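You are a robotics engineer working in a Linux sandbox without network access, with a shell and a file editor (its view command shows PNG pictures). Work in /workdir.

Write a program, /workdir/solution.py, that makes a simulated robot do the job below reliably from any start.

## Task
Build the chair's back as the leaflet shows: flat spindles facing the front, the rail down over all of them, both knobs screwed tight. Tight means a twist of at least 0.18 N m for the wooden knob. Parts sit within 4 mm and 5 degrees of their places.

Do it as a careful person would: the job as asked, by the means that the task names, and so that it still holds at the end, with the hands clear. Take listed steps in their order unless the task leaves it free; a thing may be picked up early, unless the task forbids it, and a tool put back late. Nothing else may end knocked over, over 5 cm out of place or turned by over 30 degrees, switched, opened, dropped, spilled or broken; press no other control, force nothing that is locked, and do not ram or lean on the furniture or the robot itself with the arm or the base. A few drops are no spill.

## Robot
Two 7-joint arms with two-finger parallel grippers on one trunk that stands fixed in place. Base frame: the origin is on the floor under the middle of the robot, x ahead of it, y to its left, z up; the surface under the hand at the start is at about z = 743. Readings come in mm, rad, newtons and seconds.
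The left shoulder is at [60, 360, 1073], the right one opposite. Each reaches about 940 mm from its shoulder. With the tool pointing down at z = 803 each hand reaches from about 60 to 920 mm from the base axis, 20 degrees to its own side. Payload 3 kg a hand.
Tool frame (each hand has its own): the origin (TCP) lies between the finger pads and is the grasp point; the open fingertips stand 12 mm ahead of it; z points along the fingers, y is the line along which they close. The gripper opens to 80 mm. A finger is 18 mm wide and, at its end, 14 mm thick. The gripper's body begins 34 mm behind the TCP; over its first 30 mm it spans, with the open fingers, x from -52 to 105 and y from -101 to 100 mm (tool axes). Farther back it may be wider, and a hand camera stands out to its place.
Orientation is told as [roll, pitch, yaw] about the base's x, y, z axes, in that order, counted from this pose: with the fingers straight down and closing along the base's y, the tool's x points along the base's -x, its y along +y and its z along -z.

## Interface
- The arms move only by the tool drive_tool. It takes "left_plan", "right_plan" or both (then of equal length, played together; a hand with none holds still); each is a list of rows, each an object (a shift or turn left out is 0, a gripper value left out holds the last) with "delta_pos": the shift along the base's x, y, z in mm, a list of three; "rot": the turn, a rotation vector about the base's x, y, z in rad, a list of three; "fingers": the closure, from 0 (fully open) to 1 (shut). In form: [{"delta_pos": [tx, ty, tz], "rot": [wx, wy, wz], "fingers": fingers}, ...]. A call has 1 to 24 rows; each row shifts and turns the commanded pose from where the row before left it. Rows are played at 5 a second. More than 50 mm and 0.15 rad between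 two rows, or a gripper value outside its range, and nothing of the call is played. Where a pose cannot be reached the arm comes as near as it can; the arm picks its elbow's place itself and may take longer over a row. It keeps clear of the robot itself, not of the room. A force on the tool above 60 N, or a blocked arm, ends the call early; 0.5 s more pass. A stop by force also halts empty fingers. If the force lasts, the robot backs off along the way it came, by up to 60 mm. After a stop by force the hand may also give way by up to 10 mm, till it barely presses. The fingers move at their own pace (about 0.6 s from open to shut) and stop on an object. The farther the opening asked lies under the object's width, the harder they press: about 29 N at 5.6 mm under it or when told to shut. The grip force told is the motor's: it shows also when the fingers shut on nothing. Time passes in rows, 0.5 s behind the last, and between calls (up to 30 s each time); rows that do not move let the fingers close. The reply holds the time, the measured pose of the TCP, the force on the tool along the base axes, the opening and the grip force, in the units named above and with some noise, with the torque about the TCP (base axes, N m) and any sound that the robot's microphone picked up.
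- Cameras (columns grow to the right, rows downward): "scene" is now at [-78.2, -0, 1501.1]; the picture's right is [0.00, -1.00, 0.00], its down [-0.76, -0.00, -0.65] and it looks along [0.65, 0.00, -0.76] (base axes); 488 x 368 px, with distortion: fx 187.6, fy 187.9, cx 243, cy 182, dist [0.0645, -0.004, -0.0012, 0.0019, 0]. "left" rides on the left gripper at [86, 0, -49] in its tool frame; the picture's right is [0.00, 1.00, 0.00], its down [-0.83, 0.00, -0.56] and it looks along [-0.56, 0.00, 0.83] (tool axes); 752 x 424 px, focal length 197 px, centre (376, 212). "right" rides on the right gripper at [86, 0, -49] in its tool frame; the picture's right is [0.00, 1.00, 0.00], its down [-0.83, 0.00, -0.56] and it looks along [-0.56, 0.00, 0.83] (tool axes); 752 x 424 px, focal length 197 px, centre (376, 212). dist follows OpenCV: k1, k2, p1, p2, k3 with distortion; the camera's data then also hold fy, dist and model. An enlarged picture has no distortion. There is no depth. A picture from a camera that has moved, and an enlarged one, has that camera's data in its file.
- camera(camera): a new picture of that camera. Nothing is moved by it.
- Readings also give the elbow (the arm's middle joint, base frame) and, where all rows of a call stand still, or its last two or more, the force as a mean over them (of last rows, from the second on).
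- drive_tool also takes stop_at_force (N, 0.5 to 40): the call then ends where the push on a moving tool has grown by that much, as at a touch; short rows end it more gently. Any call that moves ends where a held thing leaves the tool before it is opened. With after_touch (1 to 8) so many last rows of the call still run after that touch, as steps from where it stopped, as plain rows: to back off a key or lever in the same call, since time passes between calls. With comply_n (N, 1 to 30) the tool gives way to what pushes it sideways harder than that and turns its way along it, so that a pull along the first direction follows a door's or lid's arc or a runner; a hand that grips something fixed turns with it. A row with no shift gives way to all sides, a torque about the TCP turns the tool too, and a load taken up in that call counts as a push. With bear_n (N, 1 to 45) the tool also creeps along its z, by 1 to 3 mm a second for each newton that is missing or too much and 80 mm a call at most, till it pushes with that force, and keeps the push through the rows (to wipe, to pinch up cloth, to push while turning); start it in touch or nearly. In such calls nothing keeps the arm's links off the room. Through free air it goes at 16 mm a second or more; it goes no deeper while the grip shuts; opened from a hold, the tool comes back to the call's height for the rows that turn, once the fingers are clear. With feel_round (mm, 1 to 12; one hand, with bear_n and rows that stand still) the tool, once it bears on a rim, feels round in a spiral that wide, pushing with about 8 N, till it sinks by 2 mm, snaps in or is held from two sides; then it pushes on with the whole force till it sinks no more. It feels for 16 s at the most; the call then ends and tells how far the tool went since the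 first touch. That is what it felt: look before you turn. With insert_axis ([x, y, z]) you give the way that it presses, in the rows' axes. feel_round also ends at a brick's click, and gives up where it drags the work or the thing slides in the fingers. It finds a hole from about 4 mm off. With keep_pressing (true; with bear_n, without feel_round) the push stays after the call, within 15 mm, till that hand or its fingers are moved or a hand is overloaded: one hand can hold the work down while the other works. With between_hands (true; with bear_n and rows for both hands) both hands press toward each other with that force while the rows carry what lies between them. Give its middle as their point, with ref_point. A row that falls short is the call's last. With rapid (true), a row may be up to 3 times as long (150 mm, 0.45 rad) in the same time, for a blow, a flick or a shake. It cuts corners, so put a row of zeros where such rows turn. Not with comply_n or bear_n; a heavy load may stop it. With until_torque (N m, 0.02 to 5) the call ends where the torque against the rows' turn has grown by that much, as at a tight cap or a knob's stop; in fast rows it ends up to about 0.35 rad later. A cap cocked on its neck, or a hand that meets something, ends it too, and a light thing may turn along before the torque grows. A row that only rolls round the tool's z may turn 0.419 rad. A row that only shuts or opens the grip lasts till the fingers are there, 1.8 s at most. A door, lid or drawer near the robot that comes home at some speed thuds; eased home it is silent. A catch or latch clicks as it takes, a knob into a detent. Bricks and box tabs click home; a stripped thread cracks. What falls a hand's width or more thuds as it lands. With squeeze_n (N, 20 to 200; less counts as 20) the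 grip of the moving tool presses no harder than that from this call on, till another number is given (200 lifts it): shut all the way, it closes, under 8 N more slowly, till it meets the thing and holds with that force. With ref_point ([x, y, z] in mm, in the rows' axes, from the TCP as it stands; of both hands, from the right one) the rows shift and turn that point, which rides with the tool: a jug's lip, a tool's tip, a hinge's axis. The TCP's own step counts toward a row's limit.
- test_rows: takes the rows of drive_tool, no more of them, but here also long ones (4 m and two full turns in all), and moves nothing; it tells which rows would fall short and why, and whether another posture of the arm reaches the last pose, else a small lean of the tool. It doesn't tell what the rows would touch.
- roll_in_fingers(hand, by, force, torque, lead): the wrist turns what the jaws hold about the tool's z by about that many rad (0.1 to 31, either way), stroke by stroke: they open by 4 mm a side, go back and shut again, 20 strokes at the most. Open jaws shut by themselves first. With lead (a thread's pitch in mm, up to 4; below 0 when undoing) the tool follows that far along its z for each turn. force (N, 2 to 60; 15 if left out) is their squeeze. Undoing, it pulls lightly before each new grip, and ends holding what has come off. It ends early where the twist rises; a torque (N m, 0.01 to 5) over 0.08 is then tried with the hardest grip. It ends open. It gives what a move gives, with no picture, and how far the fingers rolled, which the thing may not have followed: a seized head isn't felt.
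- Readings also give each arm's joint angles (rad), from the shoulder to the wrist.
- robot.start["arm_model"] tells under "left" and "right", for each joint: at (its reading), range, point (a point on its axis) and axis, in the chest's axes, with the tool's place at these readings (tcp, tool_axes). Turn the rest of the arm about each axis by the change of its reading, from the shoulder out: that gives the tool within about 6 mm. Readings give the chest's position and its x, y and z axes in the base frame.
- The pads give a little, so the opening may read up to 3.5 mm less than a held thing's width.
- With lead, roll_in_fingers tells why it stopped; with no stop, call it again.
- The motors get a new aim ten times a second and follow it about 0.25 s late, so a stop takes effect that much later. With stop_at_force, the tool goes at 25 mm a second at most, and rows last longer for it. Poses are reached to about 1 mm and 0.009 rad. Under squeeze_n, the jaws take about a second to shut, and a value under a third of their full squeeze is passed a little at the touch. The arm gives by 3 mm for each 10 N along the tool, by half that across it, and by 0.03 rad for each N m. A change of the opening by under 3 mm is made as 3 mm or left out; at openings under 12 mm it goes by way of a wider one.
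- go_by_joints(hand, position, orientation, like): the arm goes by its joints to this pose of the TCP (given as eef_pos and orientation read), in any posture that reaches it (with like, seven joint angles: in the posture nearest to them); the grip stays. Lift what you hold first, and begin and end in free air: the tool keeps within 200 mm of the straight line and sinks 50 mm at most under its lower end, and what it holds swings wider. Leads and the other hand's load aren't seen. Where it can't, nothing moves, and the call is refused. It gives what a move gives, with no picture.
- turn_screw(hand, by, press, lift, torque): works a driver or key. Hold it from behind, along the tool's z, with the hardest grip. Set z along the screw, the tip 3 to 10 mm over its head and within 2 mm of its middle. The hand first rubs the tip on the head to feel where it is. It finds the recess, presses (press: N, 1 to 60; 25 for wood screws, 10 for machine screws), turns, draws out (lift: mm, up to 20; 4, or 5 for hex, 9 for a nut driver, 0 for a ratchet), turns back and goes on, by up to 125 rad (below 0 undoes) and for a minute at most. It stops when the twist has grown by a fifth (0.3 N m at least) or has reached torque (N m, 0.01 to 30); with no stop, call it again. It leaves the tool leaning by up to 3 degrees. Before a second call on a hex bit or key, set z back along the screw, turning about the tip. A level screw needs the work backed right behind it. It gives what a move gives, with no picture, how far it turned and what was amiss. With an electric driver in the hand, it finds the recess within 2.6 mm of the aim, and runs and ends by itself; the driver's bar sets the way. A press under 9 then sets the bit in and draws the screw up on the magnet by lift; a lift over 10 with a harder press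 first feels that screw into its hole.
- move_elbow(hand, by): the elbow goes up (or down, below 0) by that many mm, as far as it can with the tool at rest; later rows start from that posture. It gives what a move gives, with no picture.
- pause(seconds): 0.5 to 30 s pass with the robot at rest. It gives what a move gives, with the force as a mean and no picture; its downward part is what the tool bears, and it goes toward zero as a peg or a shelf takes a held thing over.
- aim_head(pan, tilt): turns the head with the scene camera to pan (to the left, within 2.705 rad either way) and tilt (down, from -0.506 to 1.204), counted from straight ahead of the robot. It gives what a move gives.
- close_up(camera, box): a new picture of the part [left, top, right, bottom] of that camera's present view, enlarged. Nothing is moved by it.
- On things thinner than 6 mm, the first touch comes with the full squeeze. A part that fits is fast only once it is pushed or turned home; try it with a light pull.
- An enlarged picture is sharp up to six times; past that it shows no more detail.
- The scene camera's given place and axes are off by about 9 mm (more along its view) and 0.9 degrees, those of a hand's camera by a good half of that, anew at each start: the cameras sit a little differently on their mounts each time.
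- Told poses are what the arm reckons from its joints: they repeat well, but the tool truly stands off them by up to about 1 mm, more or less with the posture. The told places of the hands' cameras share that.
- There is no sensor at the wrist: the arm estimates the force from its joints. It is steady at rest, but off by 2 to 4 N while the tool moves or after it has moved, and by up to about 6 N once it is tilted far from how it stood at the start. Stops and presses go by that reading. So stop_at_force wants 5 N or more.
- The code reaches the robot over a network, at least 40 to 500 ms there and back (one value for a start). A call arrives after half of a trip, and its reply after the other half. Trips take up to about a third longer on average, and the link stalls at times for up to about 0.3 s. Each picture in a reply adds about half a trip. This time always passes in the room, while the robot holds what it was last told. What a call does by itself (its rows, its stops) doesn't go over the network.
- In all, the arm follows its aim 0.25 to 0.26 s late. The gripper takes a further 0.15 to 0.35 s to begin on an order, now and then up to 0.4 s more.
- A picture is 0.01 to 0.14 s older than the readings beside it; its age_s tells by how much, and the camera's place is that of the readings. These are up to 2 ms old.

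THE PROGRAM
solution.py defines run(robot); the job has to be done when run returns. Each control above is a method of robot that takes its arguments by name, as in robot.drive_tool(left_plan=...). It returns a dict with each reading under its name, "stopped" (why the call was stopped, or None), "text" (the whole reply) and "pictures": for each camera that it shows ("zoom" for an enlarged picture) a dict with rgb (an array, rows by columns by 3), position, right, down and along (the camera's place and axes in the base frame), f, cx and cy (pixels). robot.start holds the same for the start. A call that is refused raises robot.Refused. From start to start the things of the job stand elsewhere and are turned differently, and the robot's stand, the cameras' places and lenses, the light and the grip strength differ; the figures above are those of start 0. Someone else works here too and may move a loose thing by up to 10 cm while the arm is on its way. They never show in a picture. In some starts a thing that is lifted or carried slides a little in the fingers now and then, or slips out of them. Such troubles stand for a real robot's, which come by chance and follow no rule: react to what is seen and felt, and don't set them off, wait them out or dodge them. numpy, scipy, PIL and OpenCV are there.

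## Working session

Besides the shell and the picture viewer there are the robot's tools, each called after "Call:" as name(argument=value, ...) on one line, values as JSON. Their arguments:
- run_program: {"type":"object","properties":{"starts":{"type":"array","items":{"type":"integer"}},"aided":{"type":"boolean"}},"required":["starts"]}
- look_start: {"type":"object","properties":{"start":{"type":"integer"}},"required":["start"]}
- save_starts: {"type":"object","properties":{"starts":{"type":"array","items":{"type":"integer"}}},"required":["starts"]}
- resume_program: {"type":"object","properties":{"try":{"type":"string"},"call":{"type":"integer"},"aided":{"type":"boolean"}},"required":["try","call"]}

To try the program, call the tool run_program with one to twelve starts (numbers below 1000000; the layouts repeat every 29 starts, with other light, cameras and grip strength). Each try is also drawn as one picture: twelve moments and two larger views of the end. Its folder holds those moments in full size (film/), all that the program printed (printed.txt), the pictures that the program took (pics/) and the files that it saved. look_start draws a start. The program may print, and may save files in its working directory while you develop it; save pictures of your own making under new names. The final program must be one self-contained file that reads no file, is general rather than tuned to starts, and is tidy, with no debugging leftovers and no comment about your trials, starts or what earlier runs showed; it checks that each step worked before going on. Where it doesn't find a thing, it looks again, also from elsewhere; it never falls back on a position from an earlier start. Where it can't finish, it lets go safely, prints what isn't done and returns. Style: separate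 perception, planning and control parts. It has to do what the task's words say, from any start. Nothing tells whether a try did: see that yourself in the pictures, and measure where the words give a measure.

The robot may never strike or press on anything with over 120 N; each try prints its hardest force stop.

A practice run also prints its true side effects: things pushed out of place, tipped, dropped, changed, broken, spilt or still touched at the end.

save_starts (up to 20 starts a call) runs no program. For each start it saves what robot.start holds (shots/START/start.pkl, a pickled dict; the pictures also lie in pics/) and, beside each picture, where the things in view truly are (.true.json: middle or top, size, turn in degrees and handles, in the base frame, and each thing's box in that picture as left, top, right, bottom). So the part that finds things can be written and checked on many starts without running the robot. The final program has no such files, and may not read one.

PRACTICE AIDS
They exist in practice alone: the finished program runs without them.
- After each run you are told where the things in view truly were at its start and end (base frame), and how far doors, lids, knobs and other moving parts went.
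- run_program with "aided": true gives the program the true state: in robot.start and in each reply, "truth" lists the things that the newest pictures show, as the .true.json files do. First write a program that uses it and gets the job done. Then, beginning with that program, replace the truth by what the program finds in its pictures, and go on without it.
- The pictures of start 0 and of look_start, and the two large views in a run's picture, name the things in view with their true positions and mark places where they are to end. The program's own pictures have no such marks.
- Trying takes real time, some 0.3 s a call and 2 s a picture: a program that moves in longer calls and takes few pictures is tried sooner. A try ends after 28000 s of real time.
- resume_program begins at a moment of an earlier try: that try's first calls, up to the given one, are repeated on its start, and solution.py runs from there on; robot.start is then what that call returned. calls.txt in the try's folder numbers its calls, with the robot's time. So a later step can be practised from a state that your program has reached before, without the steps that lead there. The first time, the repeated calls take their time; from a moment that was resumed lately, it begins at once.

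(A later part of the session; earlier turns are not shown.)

```bash
cd /workdir && cat src/a_geometry.py src/b_shapes.py src/d3_world.py
```

```text
"""Builds the back of a chair: three flat and four round spindles, the top rail and two knobs.

The file has five parts: geometry and the shapes of the things, perception, planning,
control, and the job itself. Lengths are in mm, angles in rad, poses are 4 x 4 matrices.
"""
import heapq
import itertools
from contextlib import suppress
from copy import copy, deepcopy
from dataclasses import dataclass, field, replace
from functools import cached_property, partial

import cv2
import numpy as np
from numpy.linalg import inv as inverse
from scipy import ndimage
from scipy.optimize import least_squares
from scipy.spatial.transform import Rotation

# ======================================================================================
# Geometry
# ======================================================================================

EX, EY, EZ = np.eye(3)
HANDS = ("left", "right")
SIDE = {"left": 1.0, "right": -1.0}
OTHER = {"left": "right", "right": "left"}


def skew(v):
    return np.array([[0.0, -v[2], v[1]], [v[2], 0.0, -v[0]], [-v[1], v[0], 0.0]])


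def unit(v):
    v = np.asarray(v, float)
    return v / np.maximum(np.linalg.norm(v, axis=-1, keepdims=True), 1e-9)


def wrap(angle, period=2 * np.pi):
    return (angle + period / 2) % period - period / 2


def shift(*offset):
    """A pure translation, given as one vector or as three numbers."""
    pose = np.eye(4)
    pose[:3, 3] = np.ravel(offset)
    return pose


def turn(rotvec):
    """A pure rotation, given as a rotation vector."""
    pose = np.eye(4)
    pose[:3, :3] = cv2.Rodrigues(np.array(rotvec, float))[0]
    return pose


def rotvec_of(pose):
    return Rotation.from_matrix(pose[:3, :3]).as_rotvec()


def carry(pose, points):
    """Takes points from the frame of a pose into the frame that the pose is given in."""
    return np.asarray(points, float) @ pose[:3, :3].T + pose[:3, 3]


def bearing(v):
    return float(np.arctan2(v[1], v[0]))


def swing_to(axis):
    """The shortest rotation vector that takes z to the given direction."""
    across = np.array([-axis[1], axis[0], 0.0])
    if np.linalg.norm(across) < 1e-9:
        return np.pi * EX * (axis[2] < 0)
    return unit(across) * np.arctan2(np.linalg.norm(across), axis[2])


def yaw_and_lean(pose):
    """Splits a rotation into turn(yaw * z) @ turn(lean), with lean about a level axis."""
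    lean = -swing_to(pose[2, :3])
    return bearing((pose @ turn(-lean))[:3, 0]), lean


def tilt_of(pose):
    return float(np.arccos(np.clip(pose[2, 2], -1, 1)))


def upright(position, yaw=0.0):
    return shift(position) @ turn(yaw * EZ)


def raised(pose, height):
    return shift(height * EZ) @ pose


def gap_between(a, b):
    """The distance and the angle between two poses."""
    return float(np.linalg.norm(a[:3, 3] - b[:3, 3])), float(np.linalg.norm(rotvec_of(inverse(a) @ b)))


def is_near(a, b, distance, angle):
    return bool(np.less(gap_between(a, b), (distance, angle)).all())


def corners(low, high):
    return np.array(list(itertools.product(*zip(low, high))), float)


def ring(radius, height=0.0, count=24):
    angle = np.linspace(0, 2 * np.pi, count, endpoint=False)
    return np.c_[radius * np.cos(angle), radius * np.sin(angle), np.full(count, float(height))]


FINGERS_DOWN = turn(np.pi * EY)


# ======================================================================================
# The shapes of the things
# ======================================================================================

PARTS = {"flat": 3, "round": 4, "rail": 1, "knob": 2}  # how many of each, in the leaflet's order
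NAMES = {"flat": "flat spindle", "round": "round spindle", "rail": "top rail", "knob": "knob"}
SPINDLES, SPINDLE_DEPTH = ("flat", "round"), 24.0
SEAT_THICKNESS, HOLE_RADIUS = 34.0, 6.9
SHOULDER_HEIGHT, POST_GRIP, STUD_HEIGHT = 150.0, 174.0, 199.0
RAIL_HEIGHT, RAIL_WIDTH = 36.0, 26.0
THREAD_PITCH, THREAD_LENGTH, KNOB_GRIP, TIGHT_TWIST = 1.0, 6.5, 18.5, 0.18
KNOB_SEAT = SHOULDER_HEIGHT + RAIL_HEIGHT
BLOCK_HEIGHT, BLOCK_DEPTH = 35.0, 25.0
TABLE_HEIGHT = 743.0  # nominal; the true height follows from the seat once it is seen
ROUND_PROFILE = [(0, 4.4), (3, 5.9), (25, 5.8), (45, 8.3), (61, 9.45), (85, 6.0), (91.8, 7.9), (100, 5.73),
                 (165, 4.52), (183, 4.55), (188.3, 2.4)]
STUD_PROFILE = [(185, 2.9), (197, 2.9), (198.3, 1.9)]


def back_curve(x):
    """Points of the bow that holes, posts and rail follow; x runs along it, y to the rear."""
    x = np.asarray(x, float)
    return np.stack([x, -41.0 * (x / 178.0) ** 2, 0 * x], -1)


HOLES = back_curve(44.0 * np.arange(-3, 4))
POSTS = back_curve([-178.0, 178.0])
HOLE_KINDS = ("round", "flat", "round", "flat", "round", "flat", "round")
SOCKETS = {"seat": HOLES - SPINDLE_DEPTH * EZ, "block": np.outer(48.0 * np.arange(-3, 4), EX) - BLOCK_DEPTH * EZ}
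PLACES = {"flat": SOCKETS["seat"], "round": SOCKETS["seat"], "rail": [SHOULDER_HEIGHT * EZ],
          "knob": POSTS + (KNOB_SEAT + THREAD_LENGTH) * EZ}
SEAT_MIDDLE = np.array([0.0, -155.0, 0.0])


@dataclass
class Shape:
    """For the cameras: bodies made of convex pieces, and hole mouths, traced every `grain` mm.
    For collisions: rounded boxes where it stands still, and balls where it is carried."""
    bodies: list
    boxes: list
    balls: np.ndarray = None
    mouths: list = field(default_factory=list)
    grain: float = 2.0

    @cached_property
    def pieces(self):
        return sum(self.bodies, [])

    @cached_property
    def points(self):
        return np.vstack(self.pieces)

    @cached_property
    def middle(self):
        return (self.points.min(0) + self.points.max(0)) / 2


def turned(profile, at=(0.0, 0.0, 0.0)):
    """The convex pieces of a turned part, from its (height, radius) profile."""
    return [np.vstack([ring(r0, z0), ring(r1, z1)]) + at
            for (z0, r0), (z1, r1) in zip(profile, profile[1:]) if z1 > z0]


def box(low, high, radius=0.0, frame=np.eye(4)):
    low, high = np.array(low, float), np.array(high, float)
    return frame @ shift((low + high) / 2), (high - low) / 2 - radius, radius


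def box_corners(frame, half, radius):
    return carry(frame, corners(-half - radius, half + radius))


def moved_boxes(pose, boxes):
    return [(pose @ frame, half, radius) for frame, half, radius in boxes]


class Obstacles:
    """Rounded boxes and the table, with the clearance that balls have from them."""

    def __init__(self, boxes, table):
        self.table = table
        self.centres = np.array([frame[:3, 3] for frame, _, _ in boxes]).reshape(-1, 3)
        self.axes = np.array([frame[:3, :3] for frame, _, _ in boxes]).reshape(-1, 3, 3)
        self.halves = np.array([half for _, half, _ in boxes]).reshape(-1, 3)
        self.radii = np.array([radius for _, _, radius in boxes])
        self.bounds = np.einsum("kij,kj->ki", np.abs(self.axes), self.halves) + self.radii[:, None]

    def clearance(self, balls, enough=40.0):
        centres, radii = balls[:, :3], balls[:, 3]
        least = min(enough, (centres[:, 2] - radii).min() - self.table)
        offsets = centres[:, None] - self.centres
        i, k = np.nonzero(np.all(np.abs(offsets) < self.bounds + (radii + enough)[:, None, None], -1))
        if len(i) == 0:
            return least
        beyond = np.abs(np.einsum("ni,nij->nj", offsets[i, k], self.axes[k])) - self.halves[k]
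        distance = np.linalg.norm(np.maximum(beyond, 0), axis=1) + np.minimum(beyond.max(1), 0)
        return min(least, (distance - radii[i] - self.radii[k]).min())


def moved_balls(pose, balls):
    return np.c_[carry(pose, balls[:, :3]), balls[:, 3]]


def rod(radius, foot, top, at=(0.0, 0.0, 0.0)):
    return box((-radius, -radius, foot), (radius, radius, top), 0.8 * min(radius, (top - foot) / 2), shift(at))


def ball_grid(xs, ys, zs, radius):
    return np.array([(*centre, radius) for centre in itertools.product(xs, ys, zs)], float)


def round_spindle_shape():
    heights = np.arange(5.0, 186, 7.5)
    balls = np.c_[0 * heights, 0 * heights, heights, np.interp(heights, *np.array(ROUND_PROFILE).T)]
    return Shape([turned(ROUND_PROFILE)], [rod(9.3, 0, 100), rod(5.5, 100, 189)], balls)


def flat_spindle_shape():
    quarter = np.array([(4.87, 4.45, 62), (15.96, 4.45, 126.5), (3.95, 4.45, 154.3),
                        (4.15, 5.3, 62), (15.25, 5.3, 126.5), (3.25, 5.3, 153.6)])
    paddle = np.vstack([quarter * (x, y, 1) for x in (-1, 1) for y in (-1, 1)])
    pieces = turned([(0, 4.4), (3, 5.88), (64, 5.88)]) + [paddle] + turned([(152, 4.54), (183, 4.54), (188.3, 2.4)])
    balls = np.vstack([ball_grid([0], [0], np.arange(5.0, 186, 7.5), 5.5),
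                       ball_grid([-10, 10], [0], [120, 128], 6), ball_grid([-5, 5], [0], [90, 105, 140], 6)])
    return Shape([pieces], [rod(5.8, 0, 189), box((-16, -6, 75), (16, 6, 150), 5)], balls)


def seat_shape():
    x = np.linspace(-188, 188, 25)
    flank = [(205, -41), (210, -150), (209, -195), (204, -298), (188, -328)]
    outline = np.vstack([back_curve(x)[:, :2] + (0, 28.6), flank, np.array(flank) * (-1, 1)])
    bodies = [[np.vstack([np.c_[outline, np.full(len(outline), z)] for z in (0.5 - SEAT_THICKNESS, -2.0)])]]
    boxes = [box((-210, -329, -SEAT_THICKNESS), (210, -30, 0)), box((-170, -30, -SEAT_THICKNESS), (170, 5, 0)),
             box((-110, 0, -SEAT_THICKNESS), (110, 29, 0))]
    post = [(0, 12), (6, 12), (13, 8.3), (30, 14.8), (48, 16), (72, 9.5), (80, 12.5), (88, 8.8), (150, 11.8),
            (150, 5.3), (183.5, 5.3), (185, 4.3)] + STUD_PROFILE
    for at in POSTS:
        bodies.append(turned(post, at))
        boxes += [rod(16, 0, 85, at), rod(12, 85, 150, at), rod(5.5, 150, STUD_HEIGHT, at)]
    return Shape(bodies, boxes, mouths=[(at, HOLE_RADIUS) for at in HOLES], grain=3.5)


def rail_shape():
    section = [(0, y * side, z) for side in (-1, 1) for y, z in ((12, 0), (13, 1), (13, 34.5), (11.3, 36))]
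    spine = back_curve(np.linspace(-199.5, 199.5, 21))
    pieces = [np.vstack([a + section, b + section]) for a, b in zip(spine, spine[1:])]
    boxes = [box((0, -13, 0), (np.linalg.norm(b - a), 13, RAIL_HEIGHT), 0, upright(a, bearing(b - a)))
             for a, b in zip(spine[::2], spine[2::2])]
    balls = np.vstack([np.c_[back_curve(np.linspace(-188, 188, 30)) + z * EZ, np.full(30, 13.0)] for z in (13, 23)])
    return Shape([pieces], boxes, balls, [(at + RAIL_HEIGHT * EZ, 5.8) for at in POSTS], 4.0)


def knob_shape():
    profile = [(0, 11.1), (3, 10.9), (5.5, 8.9), (14.4, 15.4), (21.6, 14.2), (28.2, 5.9)]
    return Shape([turned(profile)], [rod(15.5, 0, 28)], ball_grid([0], [0], [14], 15), grain=1.0)


def block_shape():
    low, high = (-175, -30, -BLOCK_HEIGHT), (175, 30, 0)
    mouths = [(foot + BLOCK_DEPTH * EZ, HOLE_RADIUS) for foot in SOCKETS["block"]]
    return Shape([[corners(low, high)]], [box(low, high)], mouths=mouths)


SHAPES = {"round": round_spindle_shape(), "flat": flat_spindle_shape(), "seat": seat_shape(),
          "rail": rail_shape(), "knob": knob_shape(), "block": block_shape(),
          "stud": Shape([turned(STUD_PROFILE)], [], grain=0.4)}

# The ways in which each kind can rest on a level top, as the direction in its own frame that points up.
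WAYS_UP = {"seat": [EZ], "block": [EZ], "rail": [EZ],
           "knob": [EZ, unit((0, 1, 0.32)), unit((0, 1, -0.12)), unit((0, 1, -1.34)), -EZ],
           "round": [unit((0, 1, -0.039))], "flat": [EY, unit((1, 0, 0.084))]}


def resting(kind, up, spot, yaw):
    """The pose of a thing that rests on a level top with its middle above `spot`."""
    attitude = turn(yaw * EZ) @ turn(-swing_to(up))
    middle = carry(attitude, SHAPES[kind].middle)
    return shift(np.asarray(spot) - (*middle[:2], carry(attitude, SHAPES[kind].points)[:, 2].min())) @ attitude


PALM_BALLS = np.vstack([
    ball_grid([-8, 8], np.linspace(-86, 86, 15), [-50], 16),
    ball_grid([-15, 15], np.linspace(-86, 86, 11), [-68, -92], 17),
    [(92, 0, -61, 28), (55, 0, -86, 16), (-40, -10, -58, 16), (-40, 10, -58, 16), (10, -65, -135, 32)]])
CAMERA_BOX = box((30, -25, -98), (115, 25, -35))


def finger_balls(opening):
    """Balls that cover both fingers, in the tool's frame."""
    one = np.vstack([ball_grid([-6, 0, 6], [3, 11.5], [-2, 9], 3), ball_grid([-4, 4], [13], [-11], 6),
                     ball_grid([-4, 4], [17], [-20, -30], 7)]) + (0, opening / 2, 0, 0)
    return np.vstack([one, one * (1, -1, 1, 1)])


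def hand_boxes(opening):
    """The parts of the hand that can hide things from a camera, in the tool's frame."""
    out = opening / 2
    finger = [((-9.5, out - 0.5, -7), (9.5, out + 15, 13)), ((-11, out + 7, -38), (11, out + 27, -7))]
    return [box(low, high, 0, turn(angle * EZ)) for low, high in finger for angle in (0, np.pi)] + [
        box((-31, -104, -110), (31, 104, -35))]


@dataclass(eq=False)
class Thing:
    """A thing of the job. Its state is "loose", "standing" (in some hole), "held", "fitted" or "tight";
    `base` is the thing that bears it, and `place` the number of the hole or post."""
    kind: str
    pose: np.ndarray
    state: str = "loose"
    base: object = None
    place: int = None

    @property
    def shape(self):
        return SHAPES[self.kind]

    @property
    def points(self):
        return carry(self.pose, self.shape.points)

    @property
    def middle(self):
        return carry(self.pose, self.shape.middle)

    def pieces(self):
        return [carry(self.pose, piece) for piece in self.shape.pieces]

    def boxes(self):
        return moved_boxes(self.pose, self.shape.boxes)


@dataclass
class Target:
    """Where to bring a thing, in the frame of its base. `depth` is how far it sinks into or over the base;
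    `next_hold` is the grasp with which the other hand takes it over there."""
    base: Thing
    local: np.ndarray
    state: str
    place: int = None
    depth: float = 0.0
    cost: float = 0.0
    next_hold: object = None

    @property
    def pose(self):
        return self.base.pose @ self.local

    @property
    def hover(self):
        return self.depth + max(17.0, 0.7 * self.depth)

    def lookout(self, kind, grasp):
        """The pose from which the hand's camera sees both its load and the place; a knob would hide its stud."""
        return raised(grasp.tool_at(self.pose), self.hover) @ shift(-20 * EZ * (kind == "knob"))


class World:
    """What is known of the things on the table, and the places that are open to them."""

    SPINS = np.arange(24) * np.pi / 12
    SEAT_LEEWAY = 44.0

    def __init__(self):
        self.seat, self.seat_home = None, None
        self.things = []
        self.table_top = np.zeros((0, 3))
        self.clutter = [box((150, -900, 0), (1300, 900, TABLE_HEIGHT + 250))]

    @property
    def table(self):
        return self.seat.pose[2, 3] - SEAT_THICKNESS if self.seat else TABLE_HEIGHT

    def every(self, kind, *states):
        return [thing for thing in self.things if thing.kind == kind and (not states or thing.state in states)]

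    def next_kind(self):
        """The kind of part whose turn it is; None once all are in place."""
        return next((kind for kind, count in PARTS.items() if len(self.every(kind, "fitted", "tight")) < count), None)

    def missing(self):
        return [kind for kind, count in PARTS.items() for _ in range(count - len(self.every(kind)))]

    def move(self, thing, pose):
        """Gives a thing a new pose; what it bears goes along."""
        motion = pose @ inverse(thing.pose)
        for other in self.things:
            if other is thing or other.base is thing:
                other.pose = motion @ other.pose

    def after_dragging(self, place, offset):
        """The world as it would be with the seat dragged by one post, and swung by the friction under it.

        None if the seat would touch something, near the table's edge or end too far from where it stood at first."""
        world = deepcopy(self)
        seat, post = world.seat, carry(self.seat.pose, POSTS[place])
        lever = (post - seat.middle) * (1, 1, 0)
        yaw = np.cross(lever, offset)[2] / (lever @ lever + 150 ** 2)
        world.move(seat, upright(post + offset, yaw) @ shift(-post) @ seat.pose)
        slab, top = (cv2.convexHull(points[:, :2].astype(np.float32)) for points in (seat.pieces()[0], self.table_top))
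        loose = [thing for thing in world.things if seat not in (thing, thing.base) and thing.middle[2] < post[2]]
        for part in self.clutter + [part for thing in loose for part in thing.boxes()]:
            if cv2.intersectConvexConvex(slab, cv2.convexHull(box_corners(*part)[:, :2].astype(np.float32)))[0] > 0:
                return None
        borne = cv2.intersectConvexConvex(slab, top)[0] > 0.9 * cv2.contourArea(slab)
        return world if borne and np.linalg.norm(seat.middle - self.seat_home) < self.SEAT_LEEWAY else None

    def forget(self, thing):
        self.things = [other for other in self.things if thing not in (other, other.base)]

    def boxes(self, without=()):
        things = [thing for thing in self.things if thing not in without]
        return self.clutter + [part for thing in things for part in thing.boxes()]

    def is_vacant(self, base, place, thing):
        kinds = SPINDLES if thing.kind in SPINDLES else (thing.kind,)
        return not any(other is not thing and other.kind in kinds and other.base is base and other.place == place
                       for other in self.things)

    def sits_right(self, thing):
        """Whether a part is well within 4 mm and 5 degrees of a place in the chair that is meant for it."""
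        if thing.base is not self.seat or thing.state == "loose":
            return False
        if thing.kind in SPINDLES and HOLE_KINDS[thing.place] != thing.kind:
            return False
        offset = inverse(self.seat.pose @ shift(PLACES[thing.kind][thing.place])) @ thing.pose
        if thing.state == "tight":
            offset = raised(offset, THREAD_LENGTH)
        points = {"rail": POSTS, "knob": [0 * EZ]}.get(thing.kind, [0 * EZ, 188 * EZ])
        askew = thing.kind == "flat" and abs(wrap(bearing(offset[:3, 0]), np.pi)) > np.radians(3.0)
        return np.linalg.norm(carry(offset, points) - points, axis=1).max() < 3.5 and not askew

    def places_for(self, thing):
        """The places in the chair that a part could go to now."""
        if thing.kind != self.next_kind():
            return []
        targets = []
        for place, origin in enumerate(PLACES[thing.kind]):
            meant = thing.kind not in SPINDLES or HOLE_KINDS[place] == thing.kind
            if meant and self.is_vacant(self.seat, place, thing):
                depth = SPINDLE_DEPTH if thing.kind in SPINDLES else STUD_HEIGHT - origin[2]
                way = np.linalg.norm(carry(self.seat.pose, origin) - thing.pose[:3, 3])
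                targets += [Target(self.seat, upright(origin, spin), "fitted", place, depth, way / 1000)
                            for spin in {"flat": (0, np.pi), "rail": (0,)}.get(thing.kind, self.SPINS)]
        return targets

    def stands_for(self, thing):
        """The holes in which a spindle could stand for a while."""
        return [Target(base, upright(foot, spin), "standing", place, -foot[2], 2.5 + (base is not self.seat))
                for base in self.things for place, foot in enumerate(SOCKETS.get(base.kind, ()))
                if thing.kind in SPINDLES and self.is_vacant(base, place, thing) for spin in self.SPINS[::2]]

    def rests_for(self, thing):
        """Spots on the seat's top where a part could lie for a while."""
        around = Obstacles(self.boxes([thing]), self.table)
        ways = [WAYS_UP[thing.kind][0]] + [thing.pose[2, :3]] * (thing.kind in SPINDLES and thing.state == "loose")
        targets = []
        for up, x, y, spin in itertools.product(ways, (0, -110, 110), (-170, -260), self.SPINS[::2]):
            target = Target(self.seat, resting(thing.kind, up, (x, y, 0), spin), "loose", depth=15.0, cost=2.5)
            inner = (carry(target.local, thing.shape.balls[:, :3]) + (x, y, 0)) / 2
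            borne = np.all(np.abs(inner[:, :2] - SEAT_MIDDLE[:2]) < (190, 160))
            if borne and around.clearance(moved_balls(raised(target.pose, 25), thing.shape.balls)) > 18:
                targets.append(target)
        return targets
```

```bash
cd /workdir && cat src/c4_eyes.py src/d2_route.py src/d1_kin.py
```

```text
class Eyes:
    """Takes pictures from where the cameras are, and keeps the world true to them."""

    WORK_AREA = corners((260, -640, TABLE_HEIGHT), (980, 700, TABLE_HEIGHT + 150))

    def __init__(self, rig, world):
        self.rig, self.world = rig, world

    def overview(self, cameras, tiles=4):
        """Wide views of the table, in which what the hands hold does not count."""
        views = [self.rig.photograph_box(name, (100, 0), (652, 300), tiles) if name in HANDS
                 else self.rig.photograph(name, self.WORK_AREA, 0, 2) for name in cameras]
        for view, thing in itertools.product(views, self.world.things):
            view.blinds += thing.boxes() * (thing.state == "held")
        return views

    def calibrate(self, seat, views):
        """Finds how the cameras sit on their mounts, and with that the seat; tells whether the views agree."""
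        fits = [(view, fit(seat, [view], Play(seat.pose, (12, 12, 8), (0.012, 0.012, 0.03)))) for view in views]
        sightings = [Sighting(view, found) for view, found in fits if found.match > 0.45]
        cameras = [sighting.view.camera for sighting in sightings]
        if min(map(cameras.count, HANDS)) < 3 or "scene" not in cameras:
            return False
        mounts, error = calibrate(seat, sightings)
        if error > 1.3:
            return False
        self.rig.mounts.update(mounts)
        self.world.seat, self.world.seat_home, self.world.things = seat, seat.middle, [seat]
        return True

    def follow_seat(self, views):
        """Finds the seat in some overviews, wherever it has gone; tells whether it shows."""
        seat = self.world.seat
        fits = [refit(seat, views, ())]
        if fits[0].match < 0.7:
            rough = find_seat(views, self.world.table) or seat
            fits.append(refit(replace(rough, pose=raised(rough.pose, seat.pose[2, 3] - rough.pose[2, 3])), views, ()))
        if best(fits).match > 0.45:
            self.world.move(seat, best(fits).thing.pose)
        return best(fits).match > 0.45

    def take_stock(self, views):
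        """Checks the known things against some overviews, and searches these for the missing ones."""
        world = self.world
        for thing in [thing for thing in world.things if thing is not world.seat and thing.state != "held"]:
            if not (self.locate(thing, views) if thing.state == "loose" else self.is_there(thing, views)):
                world.forget(thing)
        if not world.every("block"):
            world.things += surest(find_on_table("block", views, world.table, world.things), 0.55)
        for base in world.every("block") + [world.seat]:
            world.things += find_standing(base, views, world.things)
        for kind in world.missing()[::-1]:
            world.things += surest(find_on_table(kind, views, world.table, world.things), 0.75)
        world.table_top, world.clutter = find_clutter(views, world.table, world.things)
        for kind in world.missing()[::-1]:
            fits = find_on_posts(kind, world.seat, views, world.things)
            fits += find_on_table(kind, views, world.table, world.things)
            fits += find_stray(kind, views, world.seat, world.things, world.clutter)
            world.things += surest(fits, 0.58)

    def is_there(self, thing, views):
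        """Whether a thing shows in its hole or on its post, or is too hidden to tell."""
        found = fit(thing, views, play_of(thing, 1.0), self.world.things, 1)
        return found.match > (0.45 if thing.state == "standing" else 0.3) or found.count < 40

    def locate(self, thing, views):
        """Corrects the pose of a thing that is near where it is thought to be; tells whether it is."""
        found = refit(thing, views, [other for other in self.world.things if other is not thing])
        if found.match > 0.55:
            thing.kind = found.thing.kind
            self.world.move(thing, found.thing.pose)
        return found.match > 0.55

    def look_at(self, arm, thing):
        """Locates a thing, and the block if it stands in that, with the camera of the hand above it."""
        views = [self.rig.photograph(arm.name, thing.points, 15, 2)]
        if thing.base and thing.base.kind == "block":
            self.locate(thing.base, views)
        return self.locate(thing, views)

    def side_views(self, cameras, points):
        """Views from further off, each shifted so that the seat shows in it where the world has it."""
        seat, views = self.world.seat, []
        for name in cameras:
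            view = self.rig.photograph(name, np.vstack([points, carry(seat.pose, POSTS)]), 25)
            play = Play(seat.pose @ shift(100 * EZ), (1.5, 1.5, 1.5), (0.003, 0.003, 0.004))
            found = fit(seat, [view], play, self.world.things, 1)
            if found.match > 0.5:
                view.pose = seat.pose @ inverse(found.thing.pose) @ view.pose
                views.append(view)
        return views

    def locate_stud(self, place, views):
        """Corrects the seat's position by the stud on one of its posts; tells whether that shows."""
        seat = self.world.seat
        stud = Thing("stud", seat.pose @ shift(POSTS[place]))
        found = fit(stud, views, Play(stud.pose, (1.5, 1.5, 0.3), (0, 0, 0)))
        if found.match > 0.45:
            self.world.move(seat, found.thing.pose @ shift(-POSTS[place]))
        return found.match > 0.45

    def locate_in_hand(self, arm, views):
        """Corrects how a hand holds its thing; tells whether the thing shows."""
        thing, fits = arm.held, []
        for slack in (2.0, 7.0, 16.0):
            fits.append(fit(thing, views, play_in_hand(thing, arm.pose, slack), self.world.things))
            if best(fits).match > 0.75:
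                break
        if best(fits).match > 0.5:
            arm.hold(thing, replace(arm.grasp, grip=inverse(arm.pose) @ best(fits).thing.pose))
        return best(fits).match > 0.5

    def line_up(self, arm, target, from_the_sides):
        """Locates a held thing and the place that it hovers over; tells whether both show."""
        thing = arm.held
        points = np.vstack([thing.points, carry(target.pose, thing.shape.points) - 10 * EZ])
        views = [self.rig.photograph(arm.name, points, 20, 2)]
        if target.state == "loose":
            return self.locate_in_hand(arm, views)
        if thing.kind == "knob":
            return self.locate_stud(target.place, views) and self.locate_in_hand(arm, views)
        if thing.kind == "rail":
            sides = self.side_views((OTHER[arm.name], "scene"), points)
            return bool(sides) and self.locate_in_hand(arm, views + sides)
        if not self.locate(target.base, views):
            return False
        return self.locate_in_hand(arm, views + self.side_views([OTHER[arm.name]] * from_the_sides, points))
def tool_pose(position, yaw, pitch=0.0, roll=0.0):
    """The tool heading along `yaw`; a positive pitch swings the fingers forward from straight down."""
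    return upright(position, yaw) @ turn([roll, -pitch, 0.0]) @ FINGERS_DOWN


def mirrored(x, y, z, yaw, pitch=0.0):
    """A pose of the left hand, and its mirror image for the right hand."""
    return {name: tool_pose((x, side * y, z), side * yaw, pitch) for name, side in SIDE.items()}


def path_through(start, vias, goal, laps=0, step=44.0, swing=0.135):
    """Poses along straight legs, one for each row. The tool turns evenly on the longest leg."""
    (yaw0, lean0), (yaw1, lean1) = yaw_and_lean(start @ FINGERS_DOWN), yaw_and_lean(goal @ FINGERS_DOWN)
    yaw = wrap(yaw1 - yaw0) + 2 * np.pi * laps

    def attitude(share):
        return turn((yaw0 + share * yaw) * EZ) @ turn(lean0 + share * (lean1 - lean0)) @ FINGERS_DOWN

    rate = max(gap_between(attitude(t), attitude(t + 0.05))[1] / 0.05 for t in (0.0, 0.5, 0.95))
    stops = np.array([start[:3, 3], *vias, goal[:3, 3]])
    lengths = np.linalg.norm(np.diff(stops, axis=0), axis=1)
    turning = int(np.argmax(np.linalg.norm(np.diff(stops[:, :2], axis=0), axis=1)))
    poses = []
    for leg, length in enumerate(lengths):
        count = int(np.ceil(max(length / step, rate / swing * (leg == turning), 1e-3)))
        for t in np.arange(1, count + 1) / count:
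            share = t if leg == turning else float(leg > turning)
            poses.append(shift(stops[leg] + t * (stops[leg + 1] - stops[leg])) @ attitude(share))
        if leg < len(lengths) - 1:
            poses.append(poses[-1])
    return poses


class Router:
    """Finds poses and paths on which one arm, with what it holds, touches nothing."""

    def __init__(self, kinematics, obstacles, opening, load=None):
        self.kinematics, self.obstacles = kinematics, obstacles
        self.body = np.vstack([PALM_BALLS, finger_balls(opening)] + ([] if load is None else [load]))
        self.strains = {}

    def hand_clearance(self, pose):
        return self.obstacles.clearance(moved_balls(pose, self.body))

    def arm_clearance(self, joints):
        return self.obstacles.clearance(self.kinematics.balls(joints))

    def postures(self, pose):
        """The postures in which the arm can stand at a pose, coming from its resting one."""
        chain = self.kinematics
        if not chain.might_reach(pose):
            return []
        found = []
        for laps in self.laps(chain.tool, chain.rest, pose):
            joints = chain.follow(path_through(chain.tool, [], pose, laps, 200.0, 0.5), chain.rest)
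            if joints is not None and self.arm_clearance(joints[-1]) > 0:
                found.append(joints[-1])
        return found

    def strain(self, pose):
        """How awkward a pose is for the arm: 0 at ease, 1 or more at a limit or near a thing, infinite out of reach."""
        key = tuple(np.rint(pose[:3] * (50, 50, 50, 0.5)).ravel())
        if key not in self.strains:
            self.strains[key] = min((self.kinematics.strain(joints) + max(0.0, 2 - self.arm_clearance(joints) / 12)
                                     for joints in self.postures(pose)), default=np.inf)
        return self.strains[key]

    def strain_above(self, pose, height):
        """The strain of going straight down to a pose from a height above it."""
        strain = self.strain(pose)
        return strain if strain == np.inf else max(strain, self.strain(raised(pose, height)))

    def laps(self, start, joints, goal):
        """Whole turns to add to the shortest turn so that the last joint may stay in its range."""
        chain = self.kinematics
        yaw = wrap(yaw_and_lean(goal @ FINGERS_DOWN)[0] - yaw_and_lean(start @ FINGERS_DOWN)[0])
        sweep = wrap(bearing(goal[:3, 3] - chain.shoulder) - bearing(start[:3, 3] - chain.shoulder))
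        middle, half = (chain.high[6] + chain.low[6]) / 2, (chain.high[6] - chain.low[6]) / 2
        off = {laps: abs(joints[6] + np.sign(chain.axes[6, 2]) * (yaw + 2 * np.pi * laps - sweep) - middle)
               for laps in (0, -1, 1)}
        return [laps for laps in sorted(off, key=off.get) if off[laps] < half + 0.3]

    def is_free(self, start, poses, margin):
        """Whether the hand keeps its distance on a path; near both ends it may be as close as it is there."""
        ends = [(pose, min(self.hand_clearance(pose), margin) - 2.5) for pose in (start, poses[-1])]
        for i in sorted(range(len(poses)), key=lambda i: (i % 4, i)):
            needed = min(margin, *(base + 0.15 * np.linalg.norm(poses[i][:3, 3] - end[:3, 3]) for end, base in ends))
            if self.hand_clearance(poses[i]) < needed:
                return False
        return True

    def detours(self, position, other):
        """Via points near one end of a move: none, to the sides, and above it."""
        inward = unit((self.kinematics.shoulder - position) * (1, 1, 0))
        beyond = max(0.0, np.linalg.norm((self.kinematics.shoulder - position)[:2]) - 680)
        rises = sorted({40.0, 110.0, 220.0, 300.0, max(40.0, other[2] - position[2])})
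        offsets = [rise * EZ for rise in rises] + list(ring(75.0, 12.0, 8))
        offsets += [rise * EZ + beyond * inward for rise in rises if beyond > 20]
        return [[]] + [[position + offset] for offset in offsets if position[2] + offset[2] < 1330]

    def route(self, start, joints, goal, margin):
        """The shortest free path that the arm can follow, as poses for rows; None if there is none."""
        if self.hand_clearance(goal) < -1 or not self.postures(goal):
            return None
        a, b = start[:3, 3], goal[:3, 3]
        ways = [first + last for first in self.detours(a, b) for last in self.detours(b, a)]
        ways.sort(key=lambda vias: np.linalg.norm(np.diff([a, *vias, b], axis=0), axis=1).sum() + 30 * len(vias))
        least = min(0.0, self.arm_clearance(joints) - 3)
        for laps in self.laps(start, joints, goal):
            for vias in ways:
                if not self.is_free(start, path_through(start, vias, goal, laps, 14.0, 0.09), margin):
                    continue
                poses = path_through(start, vias, goal, laps)
                postures = self.kinematics.follow(poses, joints)
                if postures is not None and min(map(self.arm_clearance, postures)) > least:
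                    return poses
        return None


# ======================================================================================
# Planning
# ======================================================================================


class Kinematics:
    """The chain of one arm: where its links are, and which joint angles follow a path."""

    LIMIT_MARGIN = 0.07
    STRETCH_MARGIN = 5.0
    ROOM_FOR_EASE = np.array([0.45, 0.45, 0.45, 0.2, 0.45, 0.45, 0.45])
    FOREARM = [(0, 0, 58), (0, 45, 52), (0, 88, 52), (55, 88, 42), (105, 80, 42), (150, 55, 50), (200, 15, 62),
               (255, 0, 62), (310, 0, 62)]  # balls: how far from the wrist, how far to the side, and the radius

    def __init__(self, model, chest):
        self.rest = np.array(model["at"], float)
        self.low, self.high = np.array(model["range"], float).T
        self.points = carry(chest, model["point"])
        self.axes = unit(np.array(model["axis"], float) @ chest[:3, :3].T)
        self.tool = shift(carry(chest, model["tcp"]))
        self.tool[:3, :3] = chest[:3, :3] @ Rotation.from_matrix(np.array(model["tool_axes"]).T).as_matrix()
        self.shoulder = self.points[0]
        self.span = np.linalg.norm(np.diff(self.points[[0, 3, 4]], axis=0), axis=1).sum()

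    def might_reach(self, pose):
        return np.linalg.norm(pose[:3, 3] - 207 * pose[:3, 2] - self.shoulder) < self.span + 88

    def easy_heading(self, position):
        """The heading of the tool at which the last joint is in the middle of its range."""
        return bearing(position - self.shoulder) + np.sign(self.axes[6, 2]) * (self.low[6] + self.high[6]) / 2

    def forward(self, joints):
        """The pose of the tool, and a point on and the direction of each joint's axis."""
        rotation, origin = np.eye(3), np.zeros(3)
        points, axes = np.empty((7, 3)), np.empty((7, 3))
        for i, change in enumerate(joints - self.rest):
            points[i], axes[i] = rotation @ self.points[i] + origin, rotation @ self.axes[i]
            rotation = rotation @ cv2.Rodrigues(self.axes[i] * change)[0]
            origin = points[i] - rotation @ self.points[i]
        pose = shift(origin)
        pose[:3, :3] = rotation
        return pose @ self.tool, points, axes

    def solve(self, pose, joints):
        """Joint angles for a pose near the given ones, with the elbow up; None if out of reach."""
        low, high = self.low + self.LIMIT_MARGIN, self.high - self.LIMIT_MARGIN
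        for attempt in range(14):
            tool, points, axes = self.forward(joints)
            error = np.r_[(pose[:3, 3] - tool[:3, 3]) / 400, cv2.Rodrigues(pose[:3, :3] @ tool[:3, :3].T)[0].ravel()]
            if np.abs(error).max() < 1e-3:
                stretched = np.linalg.norm(points[4] - points[0]) > self.span - self.STRETCH_MARGIN
                return None if stretched else joints
            jacobian = np.vstack([np.cross(axes, tool[:3, 3] - points).T / 400, axes.T])
            solver = jacobian.T @ np.linalg.inv(jacobian @ jacobian.T + 1e-3 * np.eye(6))
            ease = 0.5 * (np.clip(joints, low + 0.2, high - 0.2) - joints)
            ease[2] -= 0.1 * joints[2] * (attempt < 2)
            step = solver @ error + (ease - solver @ (jacobian @ ease)) * (attempt < 8)
            joints = np.clip(joints + step / max(1.0, np.abs(step).max() / 0.4), low, high)
        return None

    def follow(self, poses, joints):
        """Joint angles for each pose of a path; None if the arm cannot follow it."""
        postures = []
        for pose in poses:
            joints = self.solve(pose, joints)
            if joints is None:
                return None
            postures.append(joints)
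        return postures

    def strain(self, joints):
        """0 for an easy posture, rising to about 1 at a joint's limit or at full stretch."""
        points = self.forward(joints)[1]
        slack = (np.minimum(joints - self.low, self.high - joints) / self.ROOM_FOR_EASE).min()
        stretch = np.linalg.norm(points[4] - points[0]) - self.span
        twist = max(0.0, abs(joints[4]) - 1.7)
        return max(0.0, 1 - slack) + max(0.0, 1 + stretch / 40) + twist

    def balls(self, joints):
        """Balls (x, y, z, radius) that cover the forearm and the wrist."""
        tool, points, axes = self.forward(joints)
        elbow, wrist, back = points[3], points[4], -tool[:3, 2]
        forearm, inward = axes[4] * np.sign(axes[4] @ (elbow - wrist)), -axes[5] * np.sign(self.shoulder[1])
        balls = [(*elbow, 85)] + [(*(tool[:3, 3] + reach * back), 54) for reach in (155, 205, 250)]
        balls += [(*(wrist + reach * forearm + side * inward), radius) for reach, side, radius in self.FOREARM]
        return np.array(balls)
```

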